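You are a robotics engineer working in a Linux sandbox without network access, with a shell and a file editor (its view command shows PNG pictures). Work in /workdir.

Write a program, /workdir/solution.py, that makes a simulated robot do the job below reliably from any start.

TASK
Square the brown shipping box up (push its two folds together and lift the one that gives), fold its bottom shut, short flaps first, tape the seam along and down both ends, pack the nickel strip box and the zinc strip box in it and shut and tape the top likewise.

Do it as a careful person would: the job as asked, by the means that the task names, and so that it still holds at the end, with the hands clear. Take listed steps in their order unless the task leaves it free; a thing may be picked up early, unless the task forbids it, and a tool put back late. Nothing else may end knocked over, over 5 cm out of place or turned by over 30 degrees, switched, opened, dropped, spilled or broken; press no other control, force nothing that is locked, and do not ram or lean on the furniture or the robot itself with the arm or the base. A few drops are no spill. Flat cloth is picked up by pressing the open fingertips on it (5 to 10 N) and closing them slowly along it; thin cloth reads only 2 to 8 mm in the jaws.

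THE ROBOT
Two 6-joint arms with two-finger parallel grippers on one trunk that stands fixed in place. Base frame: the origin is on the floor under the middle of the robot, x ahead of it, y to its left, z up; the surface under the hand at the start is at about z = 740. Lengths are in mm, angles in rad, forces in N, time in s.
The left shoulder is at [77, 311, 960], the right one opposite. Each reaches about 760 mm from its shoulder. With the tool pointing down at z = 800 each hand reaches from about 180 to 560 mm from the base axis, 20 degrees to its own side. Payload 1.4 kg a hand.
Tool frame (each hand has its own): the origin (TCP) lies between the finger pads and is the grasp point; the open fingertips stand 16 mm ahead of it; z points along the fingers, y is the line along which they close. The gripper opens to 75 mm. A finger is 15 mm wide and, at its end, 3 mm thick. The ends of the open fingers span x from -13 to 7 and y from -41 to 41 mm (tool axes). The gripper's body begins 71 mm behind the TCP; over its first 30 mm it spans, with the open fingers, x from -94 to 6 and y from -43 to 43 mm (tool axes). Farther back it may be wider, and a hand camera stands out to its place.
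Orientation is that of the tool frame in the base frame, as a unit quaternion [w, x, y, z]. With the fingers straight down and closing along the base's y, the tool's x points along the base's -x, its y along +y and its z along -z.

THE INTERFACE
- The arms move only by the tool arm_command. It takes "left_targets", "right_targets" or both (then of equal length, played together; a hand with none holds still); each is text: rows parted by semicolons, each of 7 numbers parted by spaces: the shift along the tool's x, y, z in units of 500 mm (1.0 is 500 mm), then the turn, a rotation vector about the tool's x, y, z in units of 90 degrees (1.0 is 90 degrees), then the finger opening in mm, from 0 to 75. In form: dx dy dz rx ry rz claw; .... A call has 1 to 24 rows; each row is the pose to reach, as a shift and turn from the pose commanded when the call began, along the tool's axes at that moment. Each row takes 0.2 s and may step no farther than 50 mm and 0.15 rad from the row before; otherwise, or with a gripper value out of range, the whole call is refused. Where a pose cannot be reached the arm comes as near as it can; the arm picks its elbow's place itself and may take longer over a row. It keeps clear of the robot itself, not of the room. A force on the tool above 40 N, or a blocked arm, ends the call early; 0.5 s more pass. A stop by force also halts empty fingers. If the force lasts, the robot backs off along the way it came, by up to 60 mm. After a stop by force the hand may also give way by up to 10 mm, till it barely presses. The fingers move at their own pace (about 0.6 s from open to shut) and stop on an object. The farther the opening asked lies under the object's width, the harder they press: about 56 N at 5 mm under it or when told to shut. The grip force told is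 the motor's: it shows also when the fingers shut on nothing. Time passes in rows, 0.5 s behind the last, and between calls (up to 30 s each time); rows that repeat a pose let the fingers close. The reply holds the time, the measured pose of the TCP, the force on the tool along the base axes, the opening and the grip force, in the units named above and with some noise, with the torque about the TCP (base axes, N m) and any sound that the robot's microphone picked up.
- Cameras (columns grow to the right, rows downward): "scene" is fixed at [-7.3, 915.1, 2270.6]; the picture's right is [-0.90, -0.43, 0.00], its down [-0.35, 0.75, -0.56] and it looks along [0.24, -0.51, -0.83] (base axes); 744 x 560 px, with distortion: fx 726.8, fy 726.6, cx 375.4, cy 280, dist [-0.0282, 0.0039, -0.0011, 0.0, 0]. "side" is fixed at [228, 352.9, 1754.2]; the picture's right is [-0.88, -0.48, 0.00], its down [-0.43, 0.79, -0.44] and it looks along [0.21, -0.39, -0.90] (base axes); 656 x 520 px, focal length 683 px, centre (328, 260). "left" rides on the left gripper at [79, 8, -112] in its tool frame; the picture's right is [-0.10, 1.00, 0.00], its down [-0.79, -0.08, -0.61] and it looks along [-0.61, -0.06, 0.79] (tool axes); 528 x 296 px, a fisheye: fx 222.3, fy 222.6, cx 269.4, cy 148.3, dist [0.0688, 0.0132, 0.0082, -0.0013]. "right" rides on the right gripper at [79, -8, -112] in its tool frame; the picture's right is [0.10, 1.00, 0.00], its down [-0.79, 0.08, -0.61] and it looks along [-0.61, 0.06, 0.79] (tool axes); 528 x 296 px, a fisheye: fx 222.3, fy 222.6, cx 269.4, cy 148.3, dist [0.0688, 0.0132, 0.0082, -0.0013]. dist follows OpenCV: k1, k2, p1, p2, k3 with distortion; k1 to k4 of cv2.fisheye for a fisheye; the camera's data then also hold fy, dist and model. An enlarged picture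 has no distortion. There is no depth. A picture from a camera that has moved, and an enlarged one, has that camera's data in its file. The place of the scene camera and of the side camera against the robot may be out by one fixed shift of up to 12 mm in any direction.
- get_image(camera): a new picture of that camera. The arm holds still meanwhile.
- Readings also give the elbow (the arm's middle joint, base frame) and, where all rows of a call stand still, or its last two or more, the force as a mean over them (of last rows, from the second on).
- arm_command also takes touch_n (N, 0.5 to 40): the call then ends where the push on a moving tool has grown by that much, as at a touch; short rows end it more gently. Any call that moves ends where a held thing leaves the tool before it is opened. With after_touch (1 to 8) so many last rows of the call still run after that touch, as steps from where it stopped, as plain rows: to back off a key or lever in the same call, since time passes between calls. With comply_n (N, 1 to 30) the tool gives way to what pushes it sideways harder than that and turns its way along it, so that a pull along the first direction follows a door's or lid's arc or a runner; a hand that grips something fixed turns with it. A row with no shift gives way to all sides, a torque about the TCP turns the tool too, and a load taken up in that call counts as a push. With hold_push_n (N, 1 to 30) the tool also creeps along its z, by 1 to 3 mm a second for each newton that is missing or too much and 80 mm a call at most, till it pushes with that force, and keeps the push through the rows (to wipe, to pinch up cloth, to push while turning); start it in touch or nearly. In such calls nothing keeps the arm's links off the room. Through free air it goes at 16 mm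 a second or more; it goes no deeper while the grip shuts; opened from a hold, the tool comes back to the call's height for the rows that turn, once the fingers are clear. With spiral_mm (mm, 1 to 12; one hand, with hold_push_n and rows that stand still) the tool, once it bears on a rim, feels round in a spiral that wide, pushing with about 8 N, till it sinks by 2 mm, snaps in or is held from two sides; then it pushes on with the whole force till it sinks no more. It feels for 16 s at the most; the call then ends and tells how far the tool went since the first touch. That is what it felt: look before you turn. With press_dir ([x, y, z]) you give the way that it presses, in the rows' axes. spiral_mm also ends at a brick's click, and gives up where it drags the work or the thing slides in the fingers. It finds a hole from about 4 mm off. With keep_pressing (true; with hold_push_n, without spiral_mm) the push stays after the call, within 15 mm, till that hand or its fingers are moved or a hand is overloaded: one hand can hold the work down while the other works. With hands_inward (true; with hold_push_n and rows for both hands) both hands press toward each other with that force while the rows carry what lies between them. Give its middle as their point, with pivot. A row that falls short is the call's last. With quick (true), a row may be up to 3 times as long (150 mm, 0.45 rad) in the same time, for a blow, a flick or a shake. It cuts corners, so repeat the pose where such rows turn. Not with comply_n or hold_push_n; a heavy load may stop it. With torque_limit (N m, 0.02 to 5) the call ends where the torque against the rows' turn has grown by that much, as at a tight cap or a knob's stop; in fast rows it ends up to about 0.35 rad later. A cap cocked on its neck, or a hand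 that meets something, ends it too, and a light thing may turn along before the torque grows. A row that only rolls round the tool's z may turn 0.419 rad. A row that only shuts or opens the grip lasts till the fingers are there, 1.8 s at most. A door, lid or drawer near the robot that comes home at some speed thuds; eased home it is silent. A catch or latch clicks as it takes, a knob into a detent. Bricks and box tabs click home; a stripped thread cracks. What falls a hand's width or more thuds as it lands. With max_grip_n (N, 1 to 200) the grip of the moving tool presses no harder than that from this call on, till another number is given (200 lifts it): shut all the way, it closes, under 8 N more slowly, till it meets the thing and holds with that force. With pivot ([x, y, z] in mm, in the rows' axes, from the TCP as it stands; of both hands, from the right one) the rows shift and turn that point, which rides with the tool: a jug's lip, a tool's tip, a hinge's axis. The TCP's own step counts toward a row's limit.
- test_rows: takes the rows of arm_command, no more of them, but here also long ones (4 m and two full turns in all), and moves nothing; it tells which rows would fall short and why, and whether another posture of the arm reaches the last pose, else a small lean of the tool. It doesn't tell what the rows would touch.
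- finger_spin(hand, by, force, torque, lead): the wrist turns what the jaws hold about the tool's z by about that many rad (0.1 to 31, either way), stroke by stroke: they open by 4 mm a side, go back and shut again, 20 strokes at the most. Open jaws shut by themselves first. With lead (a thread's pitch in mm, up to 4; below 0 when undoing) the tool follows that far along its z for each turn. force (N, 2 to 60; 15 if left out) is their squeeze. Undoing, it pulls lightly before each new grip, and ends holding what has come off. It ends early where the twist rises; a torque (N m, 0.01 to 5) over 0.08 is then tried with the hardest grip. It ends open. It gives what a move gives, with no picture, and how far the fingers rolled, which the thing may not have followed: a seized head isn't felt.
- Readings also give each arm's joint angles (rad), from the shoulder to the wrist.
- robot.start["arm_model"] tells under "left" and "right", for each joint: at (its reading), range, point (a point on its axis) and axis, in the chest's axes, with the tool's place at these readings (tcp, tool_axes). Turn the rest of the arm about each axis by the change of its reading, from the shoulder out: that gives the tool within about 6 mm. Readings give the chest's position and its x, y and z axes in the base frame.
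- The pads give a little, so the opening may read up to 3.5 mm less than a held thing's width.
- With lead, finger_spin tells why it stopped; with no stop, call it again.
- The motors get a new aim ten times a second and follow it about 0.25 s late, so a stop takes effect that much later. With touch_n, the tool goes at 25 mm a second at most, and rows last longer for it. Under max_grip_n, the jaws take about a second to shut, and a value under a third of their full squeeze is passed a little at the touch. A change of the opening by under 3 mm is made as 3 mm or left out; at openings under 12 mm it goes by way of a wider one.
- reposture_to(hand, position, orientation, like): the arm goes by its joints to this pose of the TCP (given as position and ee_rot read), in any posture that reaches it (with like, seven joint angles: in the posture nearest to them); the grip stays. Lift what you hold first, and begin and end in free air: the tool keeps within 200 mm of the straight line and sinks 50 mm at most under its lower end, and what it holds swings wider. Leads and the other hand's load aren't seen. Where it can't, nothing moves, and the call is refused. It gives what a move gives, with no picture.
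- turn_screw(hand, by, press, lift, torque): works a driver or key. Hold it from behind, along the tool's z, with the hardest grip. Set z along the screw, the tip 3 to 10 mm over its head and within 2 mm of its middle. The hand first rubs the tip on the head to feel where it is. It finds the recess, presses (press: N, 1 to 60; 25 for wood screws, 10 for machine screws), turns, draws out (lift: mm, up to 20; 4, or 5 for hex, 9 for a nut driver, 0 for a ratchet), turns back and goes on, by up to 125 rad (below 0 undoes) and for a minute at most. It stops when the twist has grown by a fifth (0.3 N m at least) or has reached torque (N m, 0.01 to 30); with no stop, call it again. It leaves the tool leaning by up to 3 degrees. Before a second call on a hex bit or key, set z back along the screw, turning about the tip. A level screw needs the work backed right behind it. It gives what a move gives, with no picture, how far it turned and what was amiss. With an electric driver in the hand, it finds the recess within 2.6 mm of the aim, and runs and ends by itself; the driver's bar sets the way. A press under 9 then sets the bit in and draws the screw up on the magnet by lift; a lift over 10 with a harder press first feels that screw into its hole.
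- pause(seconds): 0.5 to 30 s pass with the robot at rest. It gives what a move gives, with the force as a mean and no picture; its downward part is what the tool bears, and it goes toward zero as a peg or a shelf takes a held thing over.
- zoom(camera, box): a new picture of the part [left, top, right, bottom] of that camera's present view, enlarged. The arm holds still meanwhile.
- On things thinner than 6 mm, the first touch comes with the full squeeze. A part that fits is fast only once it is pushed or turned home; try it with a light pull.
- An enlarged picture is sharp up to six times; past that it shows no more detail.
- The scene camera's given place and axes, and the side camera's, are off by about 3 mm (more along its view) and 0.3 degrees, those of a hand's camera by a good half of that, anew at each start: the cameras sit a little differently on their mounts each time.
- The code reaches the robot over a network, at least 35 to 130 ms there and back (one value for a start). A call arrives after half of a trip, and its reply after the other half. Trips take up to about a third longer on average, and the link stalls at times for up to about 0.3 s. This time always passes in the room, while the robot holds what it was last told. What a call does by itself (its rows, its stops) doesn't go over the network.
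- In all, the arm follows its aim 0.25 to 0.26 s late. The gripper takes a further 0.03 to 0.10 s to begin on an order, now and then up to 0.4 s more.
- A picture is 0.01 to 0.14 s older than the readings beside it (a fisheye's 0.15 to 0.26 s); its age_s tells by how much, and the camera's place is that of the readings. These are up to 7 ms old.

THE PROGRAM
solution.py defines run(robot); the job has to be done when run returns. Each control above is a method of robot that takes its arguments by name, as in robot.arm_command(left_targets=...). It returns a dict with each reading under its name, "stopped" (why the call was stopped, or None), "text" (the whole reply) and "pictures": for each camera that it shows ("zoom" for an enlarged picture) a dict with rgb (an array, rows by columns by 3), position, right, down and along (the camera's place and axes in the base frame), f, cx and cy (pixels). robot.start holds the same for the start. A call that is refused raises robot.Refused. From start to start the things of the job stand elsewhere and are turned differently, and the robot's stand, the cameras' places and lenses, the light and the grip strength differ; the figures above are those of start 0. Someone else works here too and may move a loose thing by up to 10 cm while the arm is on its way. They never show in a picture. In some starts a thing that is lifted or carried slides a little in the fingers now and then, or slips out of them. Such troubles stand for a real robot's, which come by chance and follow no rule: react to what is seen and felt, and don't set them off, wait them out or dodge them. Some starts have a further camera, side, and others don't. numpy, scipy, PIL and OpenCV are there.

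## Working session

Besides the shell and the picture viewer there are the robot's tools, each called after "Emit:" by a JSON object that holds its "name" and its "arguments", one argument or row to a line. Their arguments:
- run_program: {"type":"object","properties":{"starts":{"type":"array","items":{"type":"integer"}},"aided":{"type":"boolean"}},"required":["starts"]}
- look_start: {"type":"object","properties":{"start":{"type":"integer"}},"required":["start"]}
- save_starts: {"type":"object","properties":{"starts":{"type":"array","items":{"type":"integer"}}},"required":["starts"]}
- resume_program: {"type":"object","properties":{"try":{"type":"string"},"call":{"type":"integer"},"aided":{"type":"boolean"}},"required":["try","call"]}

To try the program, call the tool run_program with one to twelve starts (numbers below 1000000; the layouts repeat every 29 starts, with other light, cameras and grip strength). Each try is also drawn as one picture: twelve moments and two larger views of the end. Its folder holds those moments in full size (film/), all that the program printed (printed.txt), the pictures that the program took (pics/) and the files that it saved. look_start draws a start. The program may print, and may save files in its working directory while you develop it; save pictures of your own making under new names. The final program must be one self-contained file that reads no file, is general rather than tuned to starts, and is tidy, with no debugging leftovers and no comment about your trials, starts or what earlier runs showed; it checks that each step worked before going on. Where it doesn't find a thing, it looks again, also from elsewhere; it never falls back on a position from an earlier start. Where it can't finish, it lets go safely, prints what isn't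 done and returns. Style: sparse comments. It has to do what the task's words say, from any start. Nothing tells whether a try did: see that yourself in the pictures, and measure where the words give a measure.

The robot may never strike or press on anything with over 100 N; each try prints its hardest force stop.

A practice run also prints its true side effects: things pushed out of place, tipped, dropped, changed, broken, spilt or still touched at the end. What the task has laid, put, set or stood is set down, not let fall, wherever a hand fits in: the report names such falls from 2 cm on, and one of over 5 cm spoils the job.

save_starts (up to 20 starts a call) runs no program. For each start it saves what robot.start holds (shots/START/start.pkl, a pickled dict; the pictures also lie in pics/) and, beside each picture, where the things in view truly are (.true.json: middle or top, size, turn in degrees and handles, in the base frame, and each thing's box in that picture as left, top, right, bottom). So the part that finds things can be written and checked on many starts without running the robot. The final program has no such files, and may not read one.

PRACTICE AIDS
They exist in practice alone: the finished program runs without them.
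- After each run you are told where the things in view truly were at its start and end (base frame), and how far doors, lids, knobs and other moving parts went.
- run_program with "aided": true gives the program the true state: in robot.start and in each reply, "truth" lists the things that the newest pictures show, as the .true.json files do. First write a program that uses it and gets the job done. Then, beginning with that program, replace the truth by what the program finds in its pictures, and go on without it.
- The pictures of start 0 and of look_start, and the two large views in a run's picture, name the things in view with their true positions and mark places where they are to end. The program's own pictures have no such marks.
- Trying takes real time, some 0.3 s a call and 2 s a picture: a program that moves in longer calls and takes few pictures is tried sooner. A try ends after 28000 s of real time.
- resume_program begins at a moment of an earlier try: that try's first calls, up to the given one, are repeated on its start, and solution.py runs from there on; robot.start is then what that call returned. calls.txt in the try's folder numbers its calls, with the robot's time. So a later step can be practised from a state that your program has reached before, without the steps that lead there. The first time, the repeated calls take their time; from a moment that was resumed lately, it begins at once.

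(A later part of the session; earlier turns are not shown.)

```bash
cd /workdir; cat src/h_hand.py src/e_look.py
```

```text
# ---------------------------------------------------------------- handling loose things

GAPS = {"gun": (15, 28), "nickel": (32, 63), "zinc": (32, 63), "box": (0.5, 8)}
MASSES = {"gun": vec(0.5, 31.5, 4.5, 29), "nickel": vec(0.15, 0, 0, 18), "zinc": vec(0.15, 0, 0, 18)}  # kg, and where
OFF_CENTRE = -30  # of the grip on a strip box, so that the palm fits between the walls


def holds(arm, name):
    return GAPS[name][0] < arm.gap < GAPS[name][1]


class Handler(Planner):
    gun_home = None

    def attempt(self, step, *arguments, arms=None):
        """Does a step, backing off and beginning it anew when it goes wrong."""
        for _ in range(2):
            try:
                return step(*arguments)
            except Trouble as trouble:
                self.log("retry", trouble)
                self.recover(*(arms or ()))
        return step(*arguments)

    def recover(self, *arms):
        """Takes the hands off the work and puts back what they hold."""
        for arm in arms or self.both[::-1]:
            if arm.load and not holds(arm, arm.load):
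                self.note(arm.load, np.r_[arm.point()[:2], self.places[arm.load][2]])
                arm.unload()
            arm.resync()
            if arm.load:
                self.move({arm: arm.goal.but(30 * Z)}, step=15)
                self.put_down(arm, self.places[arm.load])
                continue
            if arm.goal.gap == 0 and arm.gap > 1:
                self.grip(arm, min(arm.gap + 25, 75))
            if arm.goal.p[2] < 960:
                self.move({arm: arm.goal.but(50 * Z - 35 * arm.goal.R[:, 2])}, step=15)

    def let_go(self):
        for arm in self.both[::-1]:
            with suppress(Trouble, self.robot.Refused):
                try:
                    self.recover(arm)
                except Trouble:
                    arm.unload()
                    self.grip(arm, 75)
                    self.recover(arm)
                self.park(arm)

    def check_grip(self, arm, name):
        if not holds(arm, name):
            raise Trouble("the %s is not in the %s hand" % (name, arm.name))

    def approach(self, arm, name, x, grip, *others):
        """Goes to a grip by way of a last look; returns where the thing lies."""
        self.travel(arm, framed(x, grip.but(-70 * grip.R[:, 2])), hold=2)
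        fit = self.fit_loose(name, [self.look(who) for who in (arm, *others)], x)
        if not fit.good or norm(fit.x[:2] - x[:2]) > 12:
            raise Trouble("the %s has been moved" % name)
        self.move({arm: framed(fit.x, [grip.but(-35 * grip.R[:, 2]), grip])}, step=15, hold=2)
        self.log("at", name, arm.lag())
        self.grip(arm, 0)
        self.check_grip(arm, name)
        self.places[name] = fit.x
        return fit.x

    def lift(self, arm, name, grip, height):
        arm.load, arm.grip, arm.mass, arm.held = name, grip, MASSES[name][0], in_hand(LOOSE[name][1], grip)
        arm.mass_at = grip.R.T @ (MASSES[name][1:] - grip.p)
        del self.obstacles[name]
        self.move({arm: arm.goal.but(height * Z)}, step=15, hold=2)
        self.check_grip(arm, name)

    def set_down(self, arm, goal, gap=75):
        self.move({arm: goal.but(20 * Z, gap=0)}, step=12, hold=2)
        self.firm_up(arm)
        self.move({arm: goal.but(-5 * Z, gap=0, force=arm.goal.force)}, step=8, hold=2)
        if arm.load == "gun" and arm.lag()[2] > 14:  # its head has drooped in the jaws
            self.move({arm: arm.goal.but(force=arm.goal.force - 7 * Z)}, hold=3)
            self.move({arm: arm.goal.but(force=arm.goal.force + 7 * Z)})
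        self.log("down", arm.lag(), arm.goal.force)
        self.check_grip(arm, arm.load)
        if arm.lag()[2] > (35 if arm.load == "gun" else 22):
            raise Trouble("the %s does not go down" % arm.load)
        arm.unload()
        self.move({arm: arm.goal.but()})
        self.grip(arm, gap)

    def put_down(self, arm, x):
        name, goal = arm.load, framed(x, arm.grip)
        if name != "gun" or arm.goal.tcp[2] > TABLE + 100:
            self.travel(arm, goal.but((110 if name == "gun" else 55) * Z, gap=0))
        self.set_down(arm, goal)
        self.note(name, x)
        self.move({arm: arm.goal.but(-70 * goal.R[:, 2], force=0 * Z)}, step=15)

    def strip_margins(self, name, x, grip):
        goals = framed(x, [grip.but(-back * grip.R[:, 2]) for back in (0, 35, 70)])
        return np.r_[self.margins(self.left, goals, ("arm", "table", name, "box")[:3 + (self.up == "side")]) + 15,
                     self.margins(self.left, goals, {"arm", *self.obstacles} - {"shelf"})[len(goals):] * 2 - 10]

    def best_turn(self, name, x, *grip):
        return max((self.strip_margins(name, x, on_strip(turn, *grip)).min(), turn) for turn in (0, 180))

    def within_reach(self, name):
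        return self.best_turn(name, self.places[name], 0, OFF_CENTRE)[0] > 22

    def take_strip(self, name, x, pitches=(0,), along=0, rolls=(0,)):
        """Picks a strip box up; returns the hand's pitch on it."""
        def margins(option):
            return [self.strip_margins(name, x, on_strip(*option)), 40 - abs(option[1]) / 2 - abs(option[3]) * 0.8]

        option = best_of(product((0, 180), pitches, [along], rolls), margins)
        self.log("take", name, option, margins(option)[0].min())
        self.approach(self.left, name, x, on_strip(*option))
        self.lift(self.left, name, on_strip(*option[:3]), 50)
        return option[1]

    def stow(self, name, area):
        """Moves a strip box out of an area, to where the left hand can take it from straight above."""
        def room(spot):
            blocks = on_table(STRIP, spot)
            return [distance(corners(blocks), area).min() + 15, self.room(blocks, ("arm", "box", "shelf", name)) - 15,
                    self.support(spot, (50, 26)) + 10]

        pitch = self.take_strip(name, self.find_loose(name), (0, 10, -10, 20, -18, 30), 0, (0, 10, -10, 18, -18))
        spots = [vec(*spot) for spot in product(range(210, 600, 25), np.arange(self.bounds[1, 1] - 40, -60, -25), (0, 90))]
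        spots = sorted(spots, key=lambda spot: -worst(room(spot)))[:60]
        spot = best_of(spots, lambda spot: [*room(spot), self.best_turn(name, spot, pitch)[0], self.best_turn(name, spot, 0, OFF_CENTRE)[0]])
        self.log("stow", name, spot, pitch, room(spot))
        self.left.grip = on_strip(self.best_turn(name, spot, pitch)[1], pitch)
        self.put_down(self.left, spot)

    def clear_table(self):
        area = self.work_area()
        for name in sorted(STRIPS, key=lambda name: -self.places[name][1]):
            if distance(corners(on_table(STRIP, self.places[name])), area).min() < 8 or not self.within_reach(name):
                self.attempt(self.stow, name, area)
                self.park(self.left)

    def grasp_gun(self, x, lean, height):
        arm, grip = self.right, on_handle(lean)
        x = self.approach(arm, "gun", x, grip, "scene")
        self.gun_home = x if self.gun_home is None else self.gun_home
        self.grasp, self.slide = grip, np.zeros(6)
        seen = self.see_gun()
        self.slide = self.seated = seen * (abs(seen[4]) < 3)
        self.lift(arm, "gun", grip, height)

    def shift_gun(self, x, place):
        self.grasp_gun(x, best_of(range(0, 31, 2), lambda lean: [lean * 2 + 15, *(self.gun_margins(p, lean) for p in (x, place))]), 20)
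        self.put_down(self.right, place)

    def take_gun(self, lean):
        """Takes the gun by its handle, after laying it farther out if the hand has no room to lean."""
        def margins(place):
            return [self.gun_margins(place, lean), self.room(on_table(GUN, place), ("gun", "shelf")) + 10,
                    self.support(place, (60, 50)) + 20, 55 - norm(place - x) / 8]

        x = self.find_loose("gun")
        if self.gun_margins(x, lean).min() < 28:
            self.shift_gun(x, best_of([x + (dx, dy, 0) for dx in range(-100, 181, 20) for dy in (-40, 0, 40)], margins))
            x = self.find_loose("gun")
        self.grasp_gun(x, lean, 120)

    def return_gun(self):
        for _ in range(3):
            x = self.find_loose("gun")
            if norm(x[:2] - self.gun_home[:2]) < 30 and abs(wrap(x[2] - self.gun_home[2])) < 15:
                return
            self.shift_gun(x, self.gun_home)
        raise Trouble("the gun is not back in its place")

    def see_gun(self, closely=False):
        """How the gun sits in the jaws, as the hand's camera shows it."""
        def fit(turn, *reaches):
            start = self.slide + (0, 0, -0.8 * turn, 0, turn, 0)
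            return Fit(lambda x: carried(GUN_NEAR, slid(self.grasp, x), *self.right.pose()), start * (abs(turn) > 6), (4, 2, 4, 0.5, 3, 1.2),
                       [view], "gun", reaches=(*reaches, 4, 3, 2), spacing=2, start=start)

        view = self.look_near(self.right, [self.right])
        fits = [fit(0)]
        if fits[0].score < 0.8 or closely:
            fits += [fit(turn, 12, 8, 6) for turn in (0, 4, -4, 9, 17)]
        best = max(fits, key=lambda f: f.score + 0.06 * (f is fits[0]) - (f.matched > 200))
        self.seen = best.score, best.x
        return best.x if best.score > 0.76 and best.matched > 50 else self.slide

    def watch_grip(self, closely=False):
        """Allows for the gun's slide in the jaws."""
        arm = self.right
        self.check_grip(arm, "gun")
        self.slide = self.see_gun(closely)
        now = slid(self.grasp, self.slide - self.seated)
        if norm(self.grasp.R @ (roller_in(now) - roller_in(arm.grip)) / (10, 10, 8)) > 1:
            arm.grip = now
        if abs(self.slide[4] - self.seated[4]) > 10:
            raise Trouble("the gun has turned in the jaws")


# ---------------------------------------------------------------- looking about

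CAMERA = vec(79, 0, -112)
# Camera places and picture headings that between them show each joint's offset.
SURVEY = {"right": [((220, -300, 1080), 90), ((380, -100, 1080), 90), ((150, -200, 1160), 90),
                    ((150, -200, 1080), 270), ((300, -200, 1080), 270), ((380, -200, 1080), 300)],
          "left": [((300, 200, 1020), 60), ((380, 100, 1080), 60), ((220, 0, 1080), 60),
                   ((220, -100, 1080), 210), ((300, -100, 1080), 240), ((300, 100, 1080), 240)]}
STRIPS = ("nickel", "zinc")
LOOSE = {"gun": (GUN_RED, GUN, "red", 360), "nickel": (STRIP, STRIP, "nickel", 180), "zinc": (STRIP, STRIP, "zinc", 180)}


def viewpoint(place, target, up=180, gap=None):
    """The goal that puts the hand's camera at a place, with the target clear of the fingers."""
    return Goal(place, aim(vec(*target) - place, vec(cos(up), sin(up), 0)) @ Ry(24), gap, at=CAMERA)


class Watcher(Arms):
    def __init__(self, robot):
        super().__init__(robot)
        self.eyes = {arm: Eye(arm.name, arm) for arm in self.both}
        self.eyes["scene"] = Eye("scene")
        self.places, self.up = {}, "side"
        self.obstacles["leaflet"] = [block((820, 0, 880), (270, 900, 140))]
        self.obstacles["box"] = [block((400, 0, TABLE), (900, 900, 80))]

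    def look(self, who, hiding=None):
        eye = self.eyes[who]
        return View(eye, self.call("get_image", camera=eye.name)["pictures"][eye.name], hiding or self.both)

    def look_near(self, arm, hiding=None):
        """A view from the hand for measuring things against the hand itself."""
        view = self.look(arm, hiding)
        view.play, view.mount = 0 * view.play, view.eye.mount
        return view

    def look_from(self, arm, goal):
        self.travel(arm, goal, hold=2)
        return self.look(arm)

    def calibrate(self):
        """Learns the arms' and cameras' errors from many views of the flat carton; returns the views."""
        self.park()
        views = [self.look(who) for who in self.eyes]
        x = search(lying(), views, "card", range(-90, 90, 6))
        target = box_shape("side", x)[:, 0].mean(0)
        views = []
        for arm in self.both:
            goals = [viewpoint(place, target, up) for place, up in SURVEY[arm.name]]
            views += [self.look_from(arm, goal) for goal in goals if arm.solve(goal)[1] > 0]
            views.append(self.look_from(arm, viewpoint((240, 330 * arm.side - 120, 1120), (430, 310 * arm.side - 140, TABLE))))
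            self.park(arm)
        views.append(self.look("scene"))
        fit = Fit(partial(box_shape, "side"), x, (30, 30, 8), views, "card", calibrate=True)
        self.log("calibration", fit.x, fit.score, fit.play.max())
        if fit.score < 0.7 or fit.play.max() > 4.5 or any(good < 0.35 * shown for good, shown in fit.counts if shown > 80):
            raise Trouble("the views of the flat box do not agree")
        inside = corners(fit.blocks * vec(1, 0.8, 0.8, 0.8)[:, None])
        for eye, error in fit.errors.items():
            eye.error, samples = error, []
            for view in (view for view in views if view.eye is eye):
                view.settle(error)
                pixels = view.project(inside)[None]
                samples.append(sample(view.chroma, pixels)[sample(view.depth("card"), pixels) > 0])
            if sum(map(len, samples)) > 20:
                eye.cast = np.median(np.vstack(samples), axis=0) - CARD_CHROMA
        for arm in self.both:
            arm.resync()
        self.places["box"] = facing(fit.x, views)
        return views

    def survey(self):
        views = self.calibrate()
        self.bounds, self.leaflet = find_table(views, self.places["box"])
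        self.obstacles["leaflet"] = on_table(LEAFLET, self.leaflet)
        self.expect(lies(self.places["box"]))
        self.obstacles["box"] = box_shape(*self.expected[0])
        for name in LOOSE:
            self.note(name, self.fit_loose(name, views).x)

    def note(self, name, x):
        self.places[name] = x
        self.obstacles[name] = on_table(LOOSE[name][1], x)

    def gaze(self, arm, target, offsets):
        """A view of the target from the best of some offsets; their y is towards the arm's side."""
        goals = [viewpoint(target + vec(x, y * arm.side, z), target, 180 - turn * arm.side)
                 for x, y, z in offsets for turn in (0, 30, 60, -30)]
        return self.look_from(arm, best_of(goals, lambda goal: np.minimum(self.margins(arm, [goal]), 35)))

    def fit_loose(self, name, views, x=None):
        shape, _, colour, period = LOOSE[name]
        if x is None:
            x = search(shape, views, colour, range(0, period, 6), (450, self.bounds[:, 1].mean()), 450)
        fit = Fit(lambda x: on_table(shape, x), x, (10, 10, 8), views, colour, reaches=(12, 8, 6, 4, 3, 3), spacing=5)
        fit.good = fit.score > 0.55 and fit.matched > 25
        self.log(name, fit.x, fit.score, fit.matched)
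        return fit

    def find_loose(self, name):
        """Looks at the gun or a strip box from above; if it isn't there, looks for it from farther off."""
        arm = self.right if name == "gun" else self.left
        for height in (260, 380, 330):
            x = self.places[name]
            offsets = [(dx, dy, height) for dx in (-70, -140, 0, -210) for dy in (0, 80)]
            views = [self.gaze(arm, vec(x[0], x[1], TABLE + 25), offsets), self.look("scene")]
            fit = self.fit_loose(name, views, x)
            if not fit.good:
                fit = self.fit_loose(name, views)
            self.note(name, fit.x)
            if fit.good and norm(fit.x[:2] - x[:2]) < 60:
                return fit.x
        raise Trouble("the %s was not found" % name)

    def expect(self, *states):
        """Names the states in which the box may be found next, the likeliest first."""
        self.expected = states

    def note_box(self, up, x):
        self.up, self.places["box"], self.obstacles["box"] = up, x, box_shape(up, x)

    def fit_box(self, up, x, views):
        spread = (15, 15, 6, 0.3 if x[3] < 4 else 8) if up == "side" else (15, 15, 6, 3, 8, 8, 8, 8)
        fit = Fit(partial(box_shape, up), x, spread, views, "card")
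        fit.up = up
        self.log("box", up, fit.x, fit.score, fit.matched)
        return fit

    def find_box(self):
        """Looks at the box from both sides; if it isn't as expected, searches and looks again from higher up."""
        def best(states):
            return max((self.fit_box(*state, views) for state in states), key=lambda fit: fit.score - (fit.matched < 60))

        def searched(up, x):
            blocks = placed(box_shape(up, np.r_[0, 0, 0, x[3:]]), np.eye(3), -TABLE * Z)
            found = search(blocks, views, "card", x[2] + np.arange(-72, 73, 6), x[:2], 200)
            fit = best((up, np.r_[found[:2], turn, x[3:]]) for turn in (found[2], x[2], x[2] - 25, x[2] + 25))
            return fit, (up, np.r_[fit.x[:3], x[3:]])

        up, x = self.expected[0]
        shut = up != "side" and x[4] > 45  # the angle of shut flaps shows best from low down
        for height, aside, least in ((RIM[up] + 105, 250, 0.68) if shut else (1120, 190, 0.68), (1170, 190, 0.58)):
            self.obstacles["box"] = np.vstack([box_shape(*state) for state in self.expected])
            target = corners(box_shape(*self.expected[0])).mean(0)
            offsets = [(dx, aside + dy, height - target[2]) for dx in (-130, -190, -70) for dy in (0, 60)]
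            views = [self.gaze(arm, target, offsets) for arm in self.both]
            self.park()
            views.append(self.look("scene"))
            fit = best(self.expected)
            if fit.score < 0.75:
                fits, states = zip(*sorted((searched(*state) for state in self.expected), key=lambda pair: -pair[0].score))
                self.expect(*states)
                fit = max(fit, fits[0], key=lambda fit: fit.score)
            if fit.score > least and fit.matched >= 60:
                self.note_box(fit.up, fit.x)
                self.expect((fit.up, fit.x))
                return fit.x
        raise Trouble("the box was not found as it should be")

    def refit_box(self, views, spread, reaches):
        x = self.places["box"]
        fit = Fit(lambda place: box_shape(self.up, np.r_[place, x[3:]]), x[:3], spread, views, "card", reaches=reaches)
        fit.x = np.r_[fit.x, x[3:]]
        return fit

    def confirm_box(self, *arms):
        """A last look before touching the box, to see that it is still where it was."""
        x = self.places["box"]
        fit = self.refit_box([self.look(who) for who in (*arms, "scene")], (4, 4, 2), (10, 6, 4, 3))
        self.log("confirm", (fit.x - x)[:3], fit.score, fit.counts)
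        if fit.score < 0.45 or norm(fit.x[:2] - x[:2]) > 9:
            raise Trouble("the box has been moved")

    def watch_box(self):
        """Sees from the fixed camera whether the box has been dragged."""
        view = self.look("scene")
        view.play = 0 * view.play
        fit = self.refit_box([view], (5, 5, 1.2), (8, 6, 4, 3, 3))
        if fit.score > 0.45 and fit.matched > 30:
            self.places["box"] = fit.x

    def contents(self, x):
        """The strip boxes that are seen in the open box, each with its place along it."""
        view = self.gaze(self.left, vec(*x[:2], TABLE + 40), [(dx, dy, 290) for dx in (0, -40) for dy in (0, 30)])
        found = {}
        for name in STRIPS:
            points = (GRID[plan_view([view], name, TABLE + 40) > 0] - x[:2]) @ Rz(x[2])[:2, :2]
            points = points[(np.abs(points) < (LONG / 2, SHORT / 2)).all(1)]
            self.log("contents", name, len(points))
            if len(points) > 25:
                found[name] = points[:, 0].mean()
        return found

    def log(self, *a):
        pass

    probe = trace = log


def facing(x, views):
    """The flat carton's place or its half turn, whichever has a dark slot between the upper flaps."""
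    def slot(x):
        points = np.array([(along * k, across - 40, 9) for across in range(-12, 13, 2) for along in range(60, 110, 5) for k in (-1, 1)])
        points = points @ Rz(x[2]).T + (*x[:2], TABLE)
        total = 0
        for view in views:
            light = sample(np.where(view.clear, np.log(view.light), np.nan), view.project(points)[None]).reshape(13, -1)
            total += np.nansum(np.minimum(light[0], light[-1]) - light[4:9].min(0))
        return total

    x = max(x, vec(*(x[:2] - 140 * Rz(x[2])[:2, 1]), x[2] + 180), key=slot)
    return vec(*x[:2], wrap(x[2]))
```

Emit:
{"name": "run_program", "arguments": {
  "starts": [106,88,91,92,95,102,105,68,72,65,89,90],
  "aided": true
}}

```text
start 106: the program ran to its end; ended at 2236 s after 1352 calls; force stops 0; side effects: none; picture: runs/103_start106/film.png
truly, at the start (base frame, mm): brown shipping box middle [372.0, -94.0, 742.0], turned -93.0 degrees; nickel strip box middle [236.0, 193.0, 758.0], turned -93.0 degrees; brown shipping box inside top [332.0, -92.0, 813.0], turned -93.0 degrees; zinc strip box middle [343.0, 91.0, 758.0], turned 113.0 degrees; brown shipping box back bottom flap middle [284.0, -230.0, 751.0], turned to 0.0 degrees (shut 90.0, open 0.0); brown shipping box front bottom flap middle [291.0, -91.0, 742.0], turned to 0.0 degrees (shut 90.0, open 0.0); brown shipping box left bottom flap middle [296.0, -61.0, 748.0], turned to 0.0 degrees (shut 90.0, open 0.0); brown shipping box back wall middle [365.0, -234.0, 751.0], turned to 178.0 degrees (shut 90.0, open 0.0); brown shipping box left wall middle [373.0, -64.0, 748.0], turned to 2.0 degrees (shut 90.0, open 0.0); brown shipping box right bottom flap middle [287.0, -261.0, 744.0],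 turned to -0.0 degrees (shut 90.0, open 0.0); brown shipping box right wall middle [364.0, -264.0, 744.0], turned to 2.0 degrees (shut 90.0, open 0.0); brown shipping box left top flap middle [451.0, -68.0, 748.0], turned to 0.0 degrees (shut 90.0, open 0.0); brown shipping box back top flap middle [447.0, -238.0, 751.0], turned to 0.0 degrees (shut 90.0, open 0.0); brown shipping box front top flap middle [453.0, -98.0, 742.0], turned to 0.0 degrees (shut 90.0, open 0.0); brown shipping box right top flap middle [441.0, -268.0, 744.0], turned to -0.0 degrees (shut 90.0, open 0.0); box leaflet middle [625.0, -102.0, 873.0], turned -82.0 degrees
truly, at the end (base frame, mm): brown shipping box middle [402.0, -172.0, 787.0], turned -171.0 degrees; nickel strip box middle [360.0, -105.0, 765.0], turned -81.0 degrees; brown shipping box inside top [391.0, -102.0, 748.0], turned -171.0 degrees; zinc strip box middle [414.0, -103.0, 764.0], turned -81.0 degrees; brown shipping box front top flap middle [397.0, -137.0, 833.0], turned to 90.2 degrees (shut 90.0, open 0.0); brown shipping box right top flap middle [325.0, -112.0, 829.0], turned to 89.9 degrees (shut 90.0, open 0.0); red tape gun middle [418.0, -429.0, 769.0], turned 9.0 degrees; brown shipping box right wall middle [290.0, -118.0, 787.0], turned to 89.8 degrees (shut 90.0, open 0.0); brown shipping box back top flap middle [385.0, -66.0, 833.0], turned to 90.2 degrees (shut 90.0, open 0.0); brown shipping box left top flap middle [456.0, -91.0, 829.0], turned to 89.9 degrees (shut 90.0, open 0.0); brown shipping box front bottom flap middle [397.0, -137.0, 742.0], turned to 90.0 degrees (shut 90.0, open 0.0); brown shipping box back wall middle [379.0, -31.0, 787.0], turned to 90.2 degrees (shut 90.0, open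 0.0); brown shipping box back bottom flap middle [385.0, -66.0, 742.0], turned to 90.0 degrees (shut 90.0, open 0.0); brown shipping box left wall middle [491.0, -85.0, 787.0], turned to 89.8 degrees (shut 90.0, open 0.0); brown shipping box left bottom flap middle [456.0, -91.0, 745.0], turned to 89.7 degrees (shut 90.0, open 0.0)
truly, parts that move: brown shipping box back bottom flap turns from 90 (shut) to 0 (open) degrees: 0 at the start, -1.8 to 90.4 on the way, 90 at the end; brown shipping box front bottom flap turns from 90 (shut) to 0 (open) degrees: 0 at the start, -0.6 to 90.4 on the way, 90 at the end; brown shipping box left bottom flap turns from 90 (shut) to 0 (open) degrees: 0 at the start, 0 to 142.1 on the way, 89.7 at the end; brown shipping box back wall turns from 90 (shut) to 0 (open) degrees: 178 at the start, 45 to 178 on the way, 90.2 at the end; brown shipping box left wall turns from 90 (shut) to 0 (open) degrees: 2 at the start, 2 to 135 on the way, 89.8 at the end; brown shipping box right bottom flap turns from 90 (shut) to 0 (open) degrees: -0 at the start, -0 to 143.8 on the way, 89.6 at the end; brown shipping box right wall turns from 90 (shut) to 0 (open) degrees: 2 at the start, 2 to 135 on the way, 89.8 at the end; brown shipping box left top flap turns from 90 (shut) to 0 (open) degrees: 0 at the start, 0 to 129.3 on the way, 89.9 at the end

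start 88: the program ran to its end; ended at 2552 s after 1244 calls; force stops 0; side effects: none; picture: runs/103_start88/film.png
truly, at the start (base frame, mm): brown shipping box middle [293.0, -8.0, 742.0], turned -67.0 degrees; nickel strip box middle [236.0, 174.0, 758.0], turned -59.0 degrees; brown shipping box inside top [257.0, -24.0, 813.0], turned -67.0 degrees; zinc strip box middle [372.0, 180.0, 758.0], turned -52.0 degrees; brown shipping box left bottom flap middle [210.0, -11.0, 748.0], turned to 0.0 degrees (shut 90.0, open 0.0); brown shipping box front bottom flap middle [219.0, -40.0, 742.0], turned to 0.0 degrees (shut 90.0, open 0.0); brown shipping box left wall middle [282.0, 19.0, 748.0], turned to 2.0 degrees (shut 90.0, open 0.0); brown shipping box back wall middle [349.0, -137.0, 751.0], turned to 178.0 degrees (shut 90.0, open 0.0); brown shipping box back bottom flap middle [274.0, -169.0, 751.0], turned to 0.0 degrees (shut 90.0, open 0.0); brown shipping box left top flap middle [353.0, 50.0, 748.0], turned to 0.0 degrees (shut 90.0, open 0.0); brown shipping box front top flap middle [368.0, 24.0, 742.0], turned to 0.0 degrees (shut 90.0, open 0.0); brown shipping box right bottom flap middle [289.0, -195.0, 744.0], turned to -0.0 degrees (shut 90.0, open 0.0); brown shipping box right wall middle [361.0, -165.0, 744.0], turned to 2.0 degrees (shut 90.0, open 0.0); brown shipping box back top flap middle [423.0, -105.0, 751.0], turned to 0.0 degrees (shut 90.0, open 0.0); brown shipping box right top flap middle [432.0, -134.0, 744.0], turned to -0.0 degrees (shut 90.0, open 0.0); red tape gun middle [375.0, -344.0, 769.0], turned 6.0 degrees
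truly, at the end (base frame, mm): brown shipping box middle [392.0, 134.0, 787.0], turned 22.0 degrees; nickel strip box middle [448.0, 89.0, 765.0], turned -68.0 degrees; brown shipping box inside top [419.0, 67.0, 748.0], turned 22.0 degrees; zinc strip box middle [388.0, 59.0, 765.0], turned -69.0 degrees; red tape gun middle [376.0, -342.0, 769.0], turned 6.0 degrees; brown shipping box front top flap middle [405.0, 101.0, 833.0], turned to 90.3 degrees (shut 90.0, open 0.0); brown shipping box left top flap middle [358.0, 43.0, 829.0], turned to 90.0 degrees (shut 90.0, open 0.0); brown shipping box right top flap middle [481.0, 92.0, 829.0], turned to 90.0 degrees (shut 90.0, open 0.0); brown shipping box front bottom flap middle [405.0, 101.0, 742.0], turned to 90.0 degrees (shut 90.0, open 0.0); brown shipping box left wall middle [325.0, 29.0, 787.0], turned to 89.5 degrees (shut 90.0, open 0.0); brown shipping box back top flap middle [433.0, 34.0, 833.0], turned to 90.0 degrees (shut 90.0, open 0.0); brown shipping box right wall middle [514.0, 105.0, 787.0], turned to 89.5 degrees (shut 90.0, open 0.0); brown shipping box left bottom flap middle [358.0, 43.0, 745.0], turned to 89.7 degrees (shut 90.0, open 0.0); brown shipping box back bottom flap middle [433.0, 34.0, 742.0], turned to 90.0 degrees (shut 90.0, open 0.0); brown shipping box back wall middle [446.0, 1.0, 787.0], turned to 90.5 degrees (shut 90.0, open 0.0)
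truly, parts that move: brown shipping box left bottom flap turns from 90 (shut) to 0 (open) degrees: 0 at the start, 0 to 142.7 on the way, 89.7 at the end; brown shipping box front bottom flap turns from 90 (shut) to 0 (open) degrees: 0 at the start, -1.1 to 90.3 on the way, 90 at the end; brown shipping box left wall turns from 90 (shut) to 0 (open) degrees: 2 at the start, 2 to 135 on the way, 89.5 at the end; brown shipping box back wall turns from 90 (shut) to 0 (open) degrees: 178 at the start, 45 to 178 on the way, 90.5 at the end; brown shipping box back bottom flap turns from 90 (shut) to 0 (open) degrees: 0 at the start, -3.1 to 90.4 on the way, 90 at the end; brown shipping box left top flap turns from 90 (shut) to 0 (open) degrees: 0 at the start, 0 to 129.3 on the way, 90 at the end; brown shipping box front top flap turns from 90 (shut) to 0 (open) degrees: 0 at the start, -0.9 to 90.4 on the way, 90.3 at the end; brown shipping box right bottom flap turns from 90 (shut) to 0 (open) degrees: -0 at the start, -0 to 144.1 on the way, 89.7 at the end

start 91: the program ran to its end; ended at 1046 s after 609 calls; force stops 0; side effects: none; picture: runs/103_start91/film.png
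truly, at the start (base frame, mm): brown shipping box middle [284.0, -54.0, 742.0], turned -93.0 degrees; nickel strip box middle [266.0, 149.0, 758.0], turned -128.0 degrees; brown shipping box inside top [245.0, -52.0, 813.0], turned -93.0 degrees; zinc strip box middle [485.0, 115.0, 758.0], turned 0.0 degrees; brown shipping box back wall middle [277.0, -194.0, 751.0], turned to 178.0 degrees (shut 90.0, open 0.0); brown shipping box back top flap middle [358.0, -198.0, 751.0], turned to 0.0 degrees (shut 90.0, open 0.0); brown shipping box front top flap middle [365.0, -59.0, 742.0], turned to 0.0 degrees (shut 90.0, open 0.0); brown shipping box right wall middle [276.0, -224.0, 744.0], turned to 2.0 degrees (shut 90.0, open 0.0); brown shipping box left wall middle [286.0, -24.0, 748.0], turned to 2.0 degrees (shut 90.0, open 0.0); brown shipping box right top flap middle [353.0, -228.0, 744.0], turned to -0.0 degrees (shut 90.0, open 0.0); brown shipping box left top flap middle [363.0, -28.0, 748.0], turned to 0.0 degrees (shut 90.0, open 0.0); brown shipping box back bottom flap middle [196.0, -190.0, 751.0], turned to 0.0 degrees (shut 90.0, open 0.0); brown shipping box front bottom flap middle [203.0, -50.0, 742.0], turned to 0.0 degrees (shut 90.0, open 0.0); brown shipping box right bottom flap middle [198.0, -220.0, 744.0], turned to -0.0 degrees (shut 90.0, open 0.0); brown shipping box left bottom flap middle [208.0, -21.0, 748.0], turned to 0.0 degrees (shut 90.0, open 0.0); red tape gun middle [322.0, -404.0, 769.0], turned 9.0 degrees
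truly, at the end (base frame, mm): brown shipping box middle [363.0, 0.0, 787.0], turned -1.0 degrees; nickel strip box middle [280.0, 230.0, 758.0], turned -90.0 degrees; brown shipping box inside top [362.0, -71.0, 748.0], turned -1.0 degrees; zinc strip box middle [530.0, 230.0, 758.0], turned -91.0 degrees; brown shipping box back top flap middle [362.0, -143.0, 869.0], turned to -0.6 degrees (shut 90.0, open 0.0); brown shipping box left top flap middle [261.0, -69.0, 865.0], turned to 0.1 degrees (shut 90.0, open 0.0); brown shipping box back wall middle [362.0, -143.0, 788.0], turned to 91.0 degrees (shut 90.0, open 0.0); brown shipping box right top flap middle [464.0, -74.0, 865.0], turned to 0.0 degrees (shut 90.0, open 0.0); brown shipping box left wall middle [261.0, -69.0, 788.0], turned to 89.0 degrees (shut 90.0, open 0.0); red tape gun middle [493.0, -442.0, 769.0], turned 9.0 degrees; brown shipping box back bottom flap middle [363.0, -108.0, 742.0], turned to 89.8 degrees (shut 90.0, open 0.0); brown shipping box front top flap middle [363.0, 0.0, 869.0], turned to 1.4 degrees (shut 90.0, open 0.0); brown shipping box left bottom flap middle [296.0, -69.0, 746.0], turned to 89.9 degrees (shut 90.0, open 0.0); brown shipping box right wall middle [464.0, -74.0, 788.0], turned to 89.0 degrees (shut 90.0, open 0.0); brown shipping box right bottom flap middle [429.0, -74.0, 746.0], turned to 89.9 degrees (shut 90.0, open 0.0); brown shipping box front bottom flap middle [362.0, -35.0, 742.0], turned to 90.2 degrees (shut 90.0, open 0.0)
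truly, parts that move: brown shipping box back wall turns from 90 (shut) to 0 (open) degrees: 178 at the start, 45 to 178 on the way, 91 at the end; brown shipping box back top flap turns from 90 (shut) to 0 (open) degrees: 0 at the start, -2 to 1.6 on the way, -0.6 at the end; brown shipping box front top flap turns from 90 (shut) to 0 (open) degrees: 0 at the start, 0 to 4.2 on the way, 1.4 at the end; brown shipping box right wall turns from 90 (shut) to 0 (open) degrees: 2 at the start, 2 to 135 on the way, 89 at the end; brown shipping box left wall turns from 90 (shut) to 0 (open) degrees: 2 at the start, 2 to 135 on the way, 89 at the end; brown shipping box right top flap turns from 90 (shut) to 0 (open) degrees: -0 at the start, -0 to -0 on the way, 0 at the end; brown shipping box left top flap turns from 90 (shut) to 0 (open) degrees: 0 at the start, 0 to 0.1 on the way, 0.1 at the end; brown shipping box back bottom flap turns from 90 (shut) to 0 (open) degrees: 0 at the start, -3.2 to 90.4 on the way, 89.8 at the end

start 92: the program ran to its end; ended at 2432 s after 1326 calls; force stops 0; side effects: none; picture: runs/103_start92/film.png
truly, at the start (base frame, mm): brown shipping box middle [412.0, -162.0, 742.0], turned -74.0 degrees; nickel strip box middle [318.0, 72.0, 758.0], turned 49.0 degrees; brown shipping box inside top [374.0, -173.0, 813.0], turned -74.0 degrees; zinc strip box middle [506.0, 42.0, 758.0], turned 75.0 degrees; brown shipping box front bottom flap middle [334.0, -185.0, 742.0], turned to 0.0 degrees (shut 90.0, open 0.0); brown shipping box left bottom flap middle [329.0, -155.0, 748.0], turned to 0.0 degrees (shut 90.0, open 0.0); brown shipping box back bottom flap middle [373.0, -319.0, 751.0], turned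 to 0.0 degrees (shut 90.0, open 0.0); brown shipping box left wall middle [403.0, -133.0, 748.0], turned to 2.0 degrees (shut 90.0, open 0.0); brown shipping box right bottom flap middle [386.0, -347.0, 744.0], turned to -0.0 degrees (shut 90.0, open 0.0); brown shipping box back wall middle [451.0, -296.0, 751.0], turned to 178.0 degrees (shut 90.0, open 0.0); brown shipping box right wall middle [460.0, -325.0, 744.0], turned to 2.0 degrees (shut 90.0, open 0.0); brown shipping box left top flap middle [477.0, -111.0, 748.0], turned to 0.0 degrees (shut 90.0, open 0.0); brown shipping box front top flap middle [490.0, -139.0, 742.0], turned to 0.0 degrees (shut 90.0, open 0.0); brown shipping box back top flap middle [529.0, -273.0, 751.0], turned to 0.0 degrees (shut 90.0, open 0.0); brown shipping box right top flap middle [534.0, -303.0, 744.0], turned to -0.0 degrees (shut 90.0, open 0.0); box leaflet middle [673.0, -155.0, 873.0], turned -85.0 degrees
truly, at the end (base frame, mm): brown shipping box middle [380.0, -76.0, 787.0], turned 14.0 degrees; nickel strip box middle [410.0, -130.0, 764.0], turned -76.0 degrees; brown shipping box inside top [397.0, -146.0, 748.0], turned 14.0 degrees; zinc strip box middle [360.0, -152.0, 765.0], turned 104.0 degrees; brown shipping box back top flap middle [408.0, -188.0, 855.0], turned to 52.4 degrees (shut 90.0, open 0.0); brown shipping box left top flap middle [333.0, -162.0, 831.0], turned to 87.0 degrees (shut 90.0, open 0.0); brown shipping box left wall middle [298.0, -170.0, 787.0], turned to 89.8 degrees (shut 90.0, open 0.0); brown shipping box back wall middle [415.0, -216.0, 787.0], turned to 90.2 degrees (shut 90.0, open 0.0); brown shipping box front top flap middle [387.0, -104.0, 855.0], turned to 52.7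 degrees (shut 90.0, open 0.0); brown shipping box left bottom flap middle [333.0, -162.0, 745.0], turned to 89.7 degrees (shut 90.0, open 0.0); brown shipping box right top flap middle [461.0, -130.0, 831.0], turned to 87.0 degrees (shut 90.0, open 0.0); brown shipping box back bottom flap middle [406.0, -181.0, 742.0], turned to 90.0 degrees (shut 90.0, open 0.0); brown shipping box front bottom flap middle [388.0, -111.0, 742.0], turned to 90.0 degrees (shut 90.0, open 0.0); brown shipping box right wall middle [496.0, -121.0, 787.0], turned to 89.8 degrees (shut 90.0, open 0.0); brown shipping box right bottom flap middle [461.0, -130.0, 745.0], turned to 89.7 degrees (shut 90.0, open 0.0); red tape gun middle [476.0, -537.0, 769.0], turned 5.0 degrees
truly, parts that move: brown shipping box front bottom flap turns from 90 (shut) to 0 (open) degrees: 0 at the start, -0.3 to 90.3 on the way, 90 at the end; brown shipping box left bottom flap turns from 90 (shut) to 0 (open) degrees: 0 at the start, 0 to 142.4 on the way, 89.7 at the end; brown shipping box back bottom flap turns from 90 (shut) to 0 (open) degrees: 0 at the start, -2.4 to 90.4 on the way, 90 at the end; brown shipping box left wall turns from 90 (shut) to 0 (open) degrees: 2 at the start, 2 to 135 on the way, 89.8 at the end; brown shipping box right bottom flap turns from 90 (shut) to 0 (open) degrees: -0 at the start, -0 to 144 on the way, 89.7 at the end; brown shipping box back wall turns from 90 (shut) to 0 (open) degrees: 178 at the start, 45 to 178 on the way, 90.2 at the end; brown shipping box right wall turns from 90 (shut) to 0 (open) degrees: 2 at the start, 2 to 135 on the way, 89.8 at the end; brown shipping box left top flap turns from 90 (shut) to 0 (open) degrees: 0 at the start, 0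 to 129.3 on the way, 87 at the end

start 95: the program ran to its end; ended at 1603 s after 959 calls; force stops 0; side effects: none; picture: runs/103_start95/film.png
truly, at the start (base frame, mm): brown shipping box middle [300.0, -5.0, 742.0], turned -90.0 degrees; nickel strip box middle [273.0, 173.0, 758.0], turned 99.0 degrees; brown shipping box inside top [260.0, -5.0, 813.0], turned -90.0 degrees; zinc strip box middle [386.0, 233.0, 758.0], turned -80.0 degrees; brown shipping box left wall middle [300.0, 25.0, 748.0], turned to 2.0 degrees (shut 90.0, open 0.0); brown shipping box back wall middle [300.0, -145.0, 751.0], turned to 178.0 degrees (shut 90.0, open 0.0); brown shipping box front bottom flap middle [219.0, -5.0, 742.0], turned to 0.0 degrees (shut 90.0, open 0.0); brown shipping box left bottom flap middle [223.0, 25.0, 748.0], turned to 0.0 degrees (shut 90.0, open 0.0); brown shipping box back bottom flap middle [219.0, -145.0, 751.0], turned to 0.0 degrees (shut 90.0, open 0.0); brown shipping box front top flap middle [381.0, -5.0, 742.0], turned to 0.0 degrees (shut 90.0, open 0.0); brown shipping box left top flap middle [377.0, 25.0, 748.0], turned to 0.0 degrees (shut 90.0, open 0.0); brown shipping box right wall middle [300.0, -175.0, 744.0], turned to 2.0 degrees (shut 90.0, open 0.0); brown shipping box back top flap middle [381.0, -145.0, 751.0], turned to 0.0 degrees (shut 90.0, open 0.0); brown shipping box right bottom flap middle [223.0, -175.0, 744.0], turned to -0.0 degrees (shut 90.0, open 0.0); brown shipping box right top flap middle [378.0, -175.0, 744.0], turned to -0.0 degrees (shut 90.0, open 0.0); red tape gun middle [339.0, -388.0, 769.0], turned 5.0 degrees
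truly, at the end (base frame, mm): brown shipping box middle [451.0, -147.0, 787.0], turned -169.0 degrees; nickel strip box middle [404.0, -86.0, 765.0], turned -79.0 degrees; zinc strip box middle [457.0, -75.0, 764.0], turned 101.0 degrees; red tape gun middle [353.0, -374.0, 769.0], turned 2.0 degrees; brown shipping box right top flap middle [372.0, -89.0, 829.0], turned to 90.0 degrees (shut 90.0, open 0.0); brown shipping box front top flap middle [444.0, -112.0, 833.0], turned to 90.2 degrees (shut 90.0, open 0.0); brown shipping box right wall middle [337.0, -96.0, 787.0], turned to 89.8 degrees (shut 90.0, open 0.0); brown shipping box back top flap middle [429.0, -41.0, 833.0], turned to 90.3 degrees (shut 90.0, open 0.0); brown shipping box front bottom flap middle [444.0, -112.0, 742.0], turned to 90.0 degrees (shut 90.0, open 0.0); brown shipping box left top flap middle [501.0, -63.0, 829.0], turned to 90.0 degrees (shut 90.0, open 0.0); brown shipping box back wall middle [422.0, -6.0, 787.0], turned to 90.2 degrees (shut 90.0, open 0.0); brown shipping box back bottom flap middle [429.0, -41.0, 742.0], turned to 90.0 degrees (shut 90.0, open 0.0); brown shipping box left wall middle [536.0, -56.0, 787.0], turned to 89.8 degrees (shut 90.0, open 0.0); brown shipping box left bottom flap middle [501.0, -63.0, 745.0], turned to 89.7 degrees (shut 90.0, open 0.0)
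truly, parts that move: brown shipping box left wall turns from 90 (shut) to 0 (open) degrees: 2 at the start, 2 to 135 on the way, 89.8 at the end; brown shipping box back wall turns from 90 (shut) to 0 (open) degrees: 178 at the start, 45 to 178 on the way, 90.2 at the end; brown shipping box front bottom flap turns from 90 (shut) to 0 (open) degrees: 0 at the start, -1.3 to 90.3 on the way, 90 at the end; brown shipping box left bottom flap turns from 90 (shut) to 0 (open) degrees: 0 at the start, 0 to 142.5 on the way, 89.7 at the end; brown shipping box back bottom flap turns from 90 (shut) to 0 (open) degrees: 0 at the start, -2.7 to 90.3 on the way, 90 at the end; brown shipping box front top flap turns from 90 (shut) to 0 (open) degrees: 0 at the start, -1.1 to 90.3 on the way, 90.2 at the end; brown shipping box left top flap turns from 90 (shut) to 0 (open) degrees: 0 at the start, 0 to 129.3 on the way, 90 at the end; brown shipping box right wall turns from 90 (shut) to 0 (open) degrees: 2 at the start, 2 to 135 on the way, 89.8 at the end

start 102: the program ran to its end; ended at 2436 s after 1344 calls; force stops 0; side effects: none; picture: runs/103_start102/film.png
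truly, at the start (base frame, mm): brown shipping box middle [403.0, -123.0, 742.0], turned -104.0 degrees; nickel strip box middle [325.0, 116.0, 758.0], turned -85.0 degrees; brown shipping box inside top [365.0, -114.0, 813.0], turned -104.0 degrees; zinc strip box middle [441.0, 130.0, 758.0], turned 43.0 degrees; brown shipping box back bottom flap middle [291.0, -240.0, 751.0], turned to 0.0 degrees (shut 90.0, open 0.0); brown shipping box back wall middle [370.0, -259.0, 751.0], turned to 178.0 degrees (shut 90.0, open 0.0); brown shipping box front bottom flap middle [324.0, -104.0, 742.0], turned to 0.0 degrees (shut 90.0, open 0.0); brown shipping box left bottom flap middle [335.0, -76.0, 748.0], turned to 0.0 degrees (shut 90.0, open 0.0); brown shipping box left wall middle [410.0, -94.0, 748.0], turned to 2.0 degrees (shut 90.0, open 0.0); brown shipping box back top flap middle [449.0, -279.0, 751.0], turned to 0.0 degrees (shut 90.0, open 0.0); brown shipping box front top flap middle [482.0, -143.0, 742.0], turned to 0.0 degrees (shut 90.0, open 0.0); brown shipping box left top flap middle [486.0, -113.0, 748.0], turned to 0.0 degrees (shut 90.0, open 0.0); red tape gun middle [422.0, -488.0, 769.0], turned 2.0 degrees; box leaflet middle [681.0, -157.0, 873.0], turned -105.0 degrees
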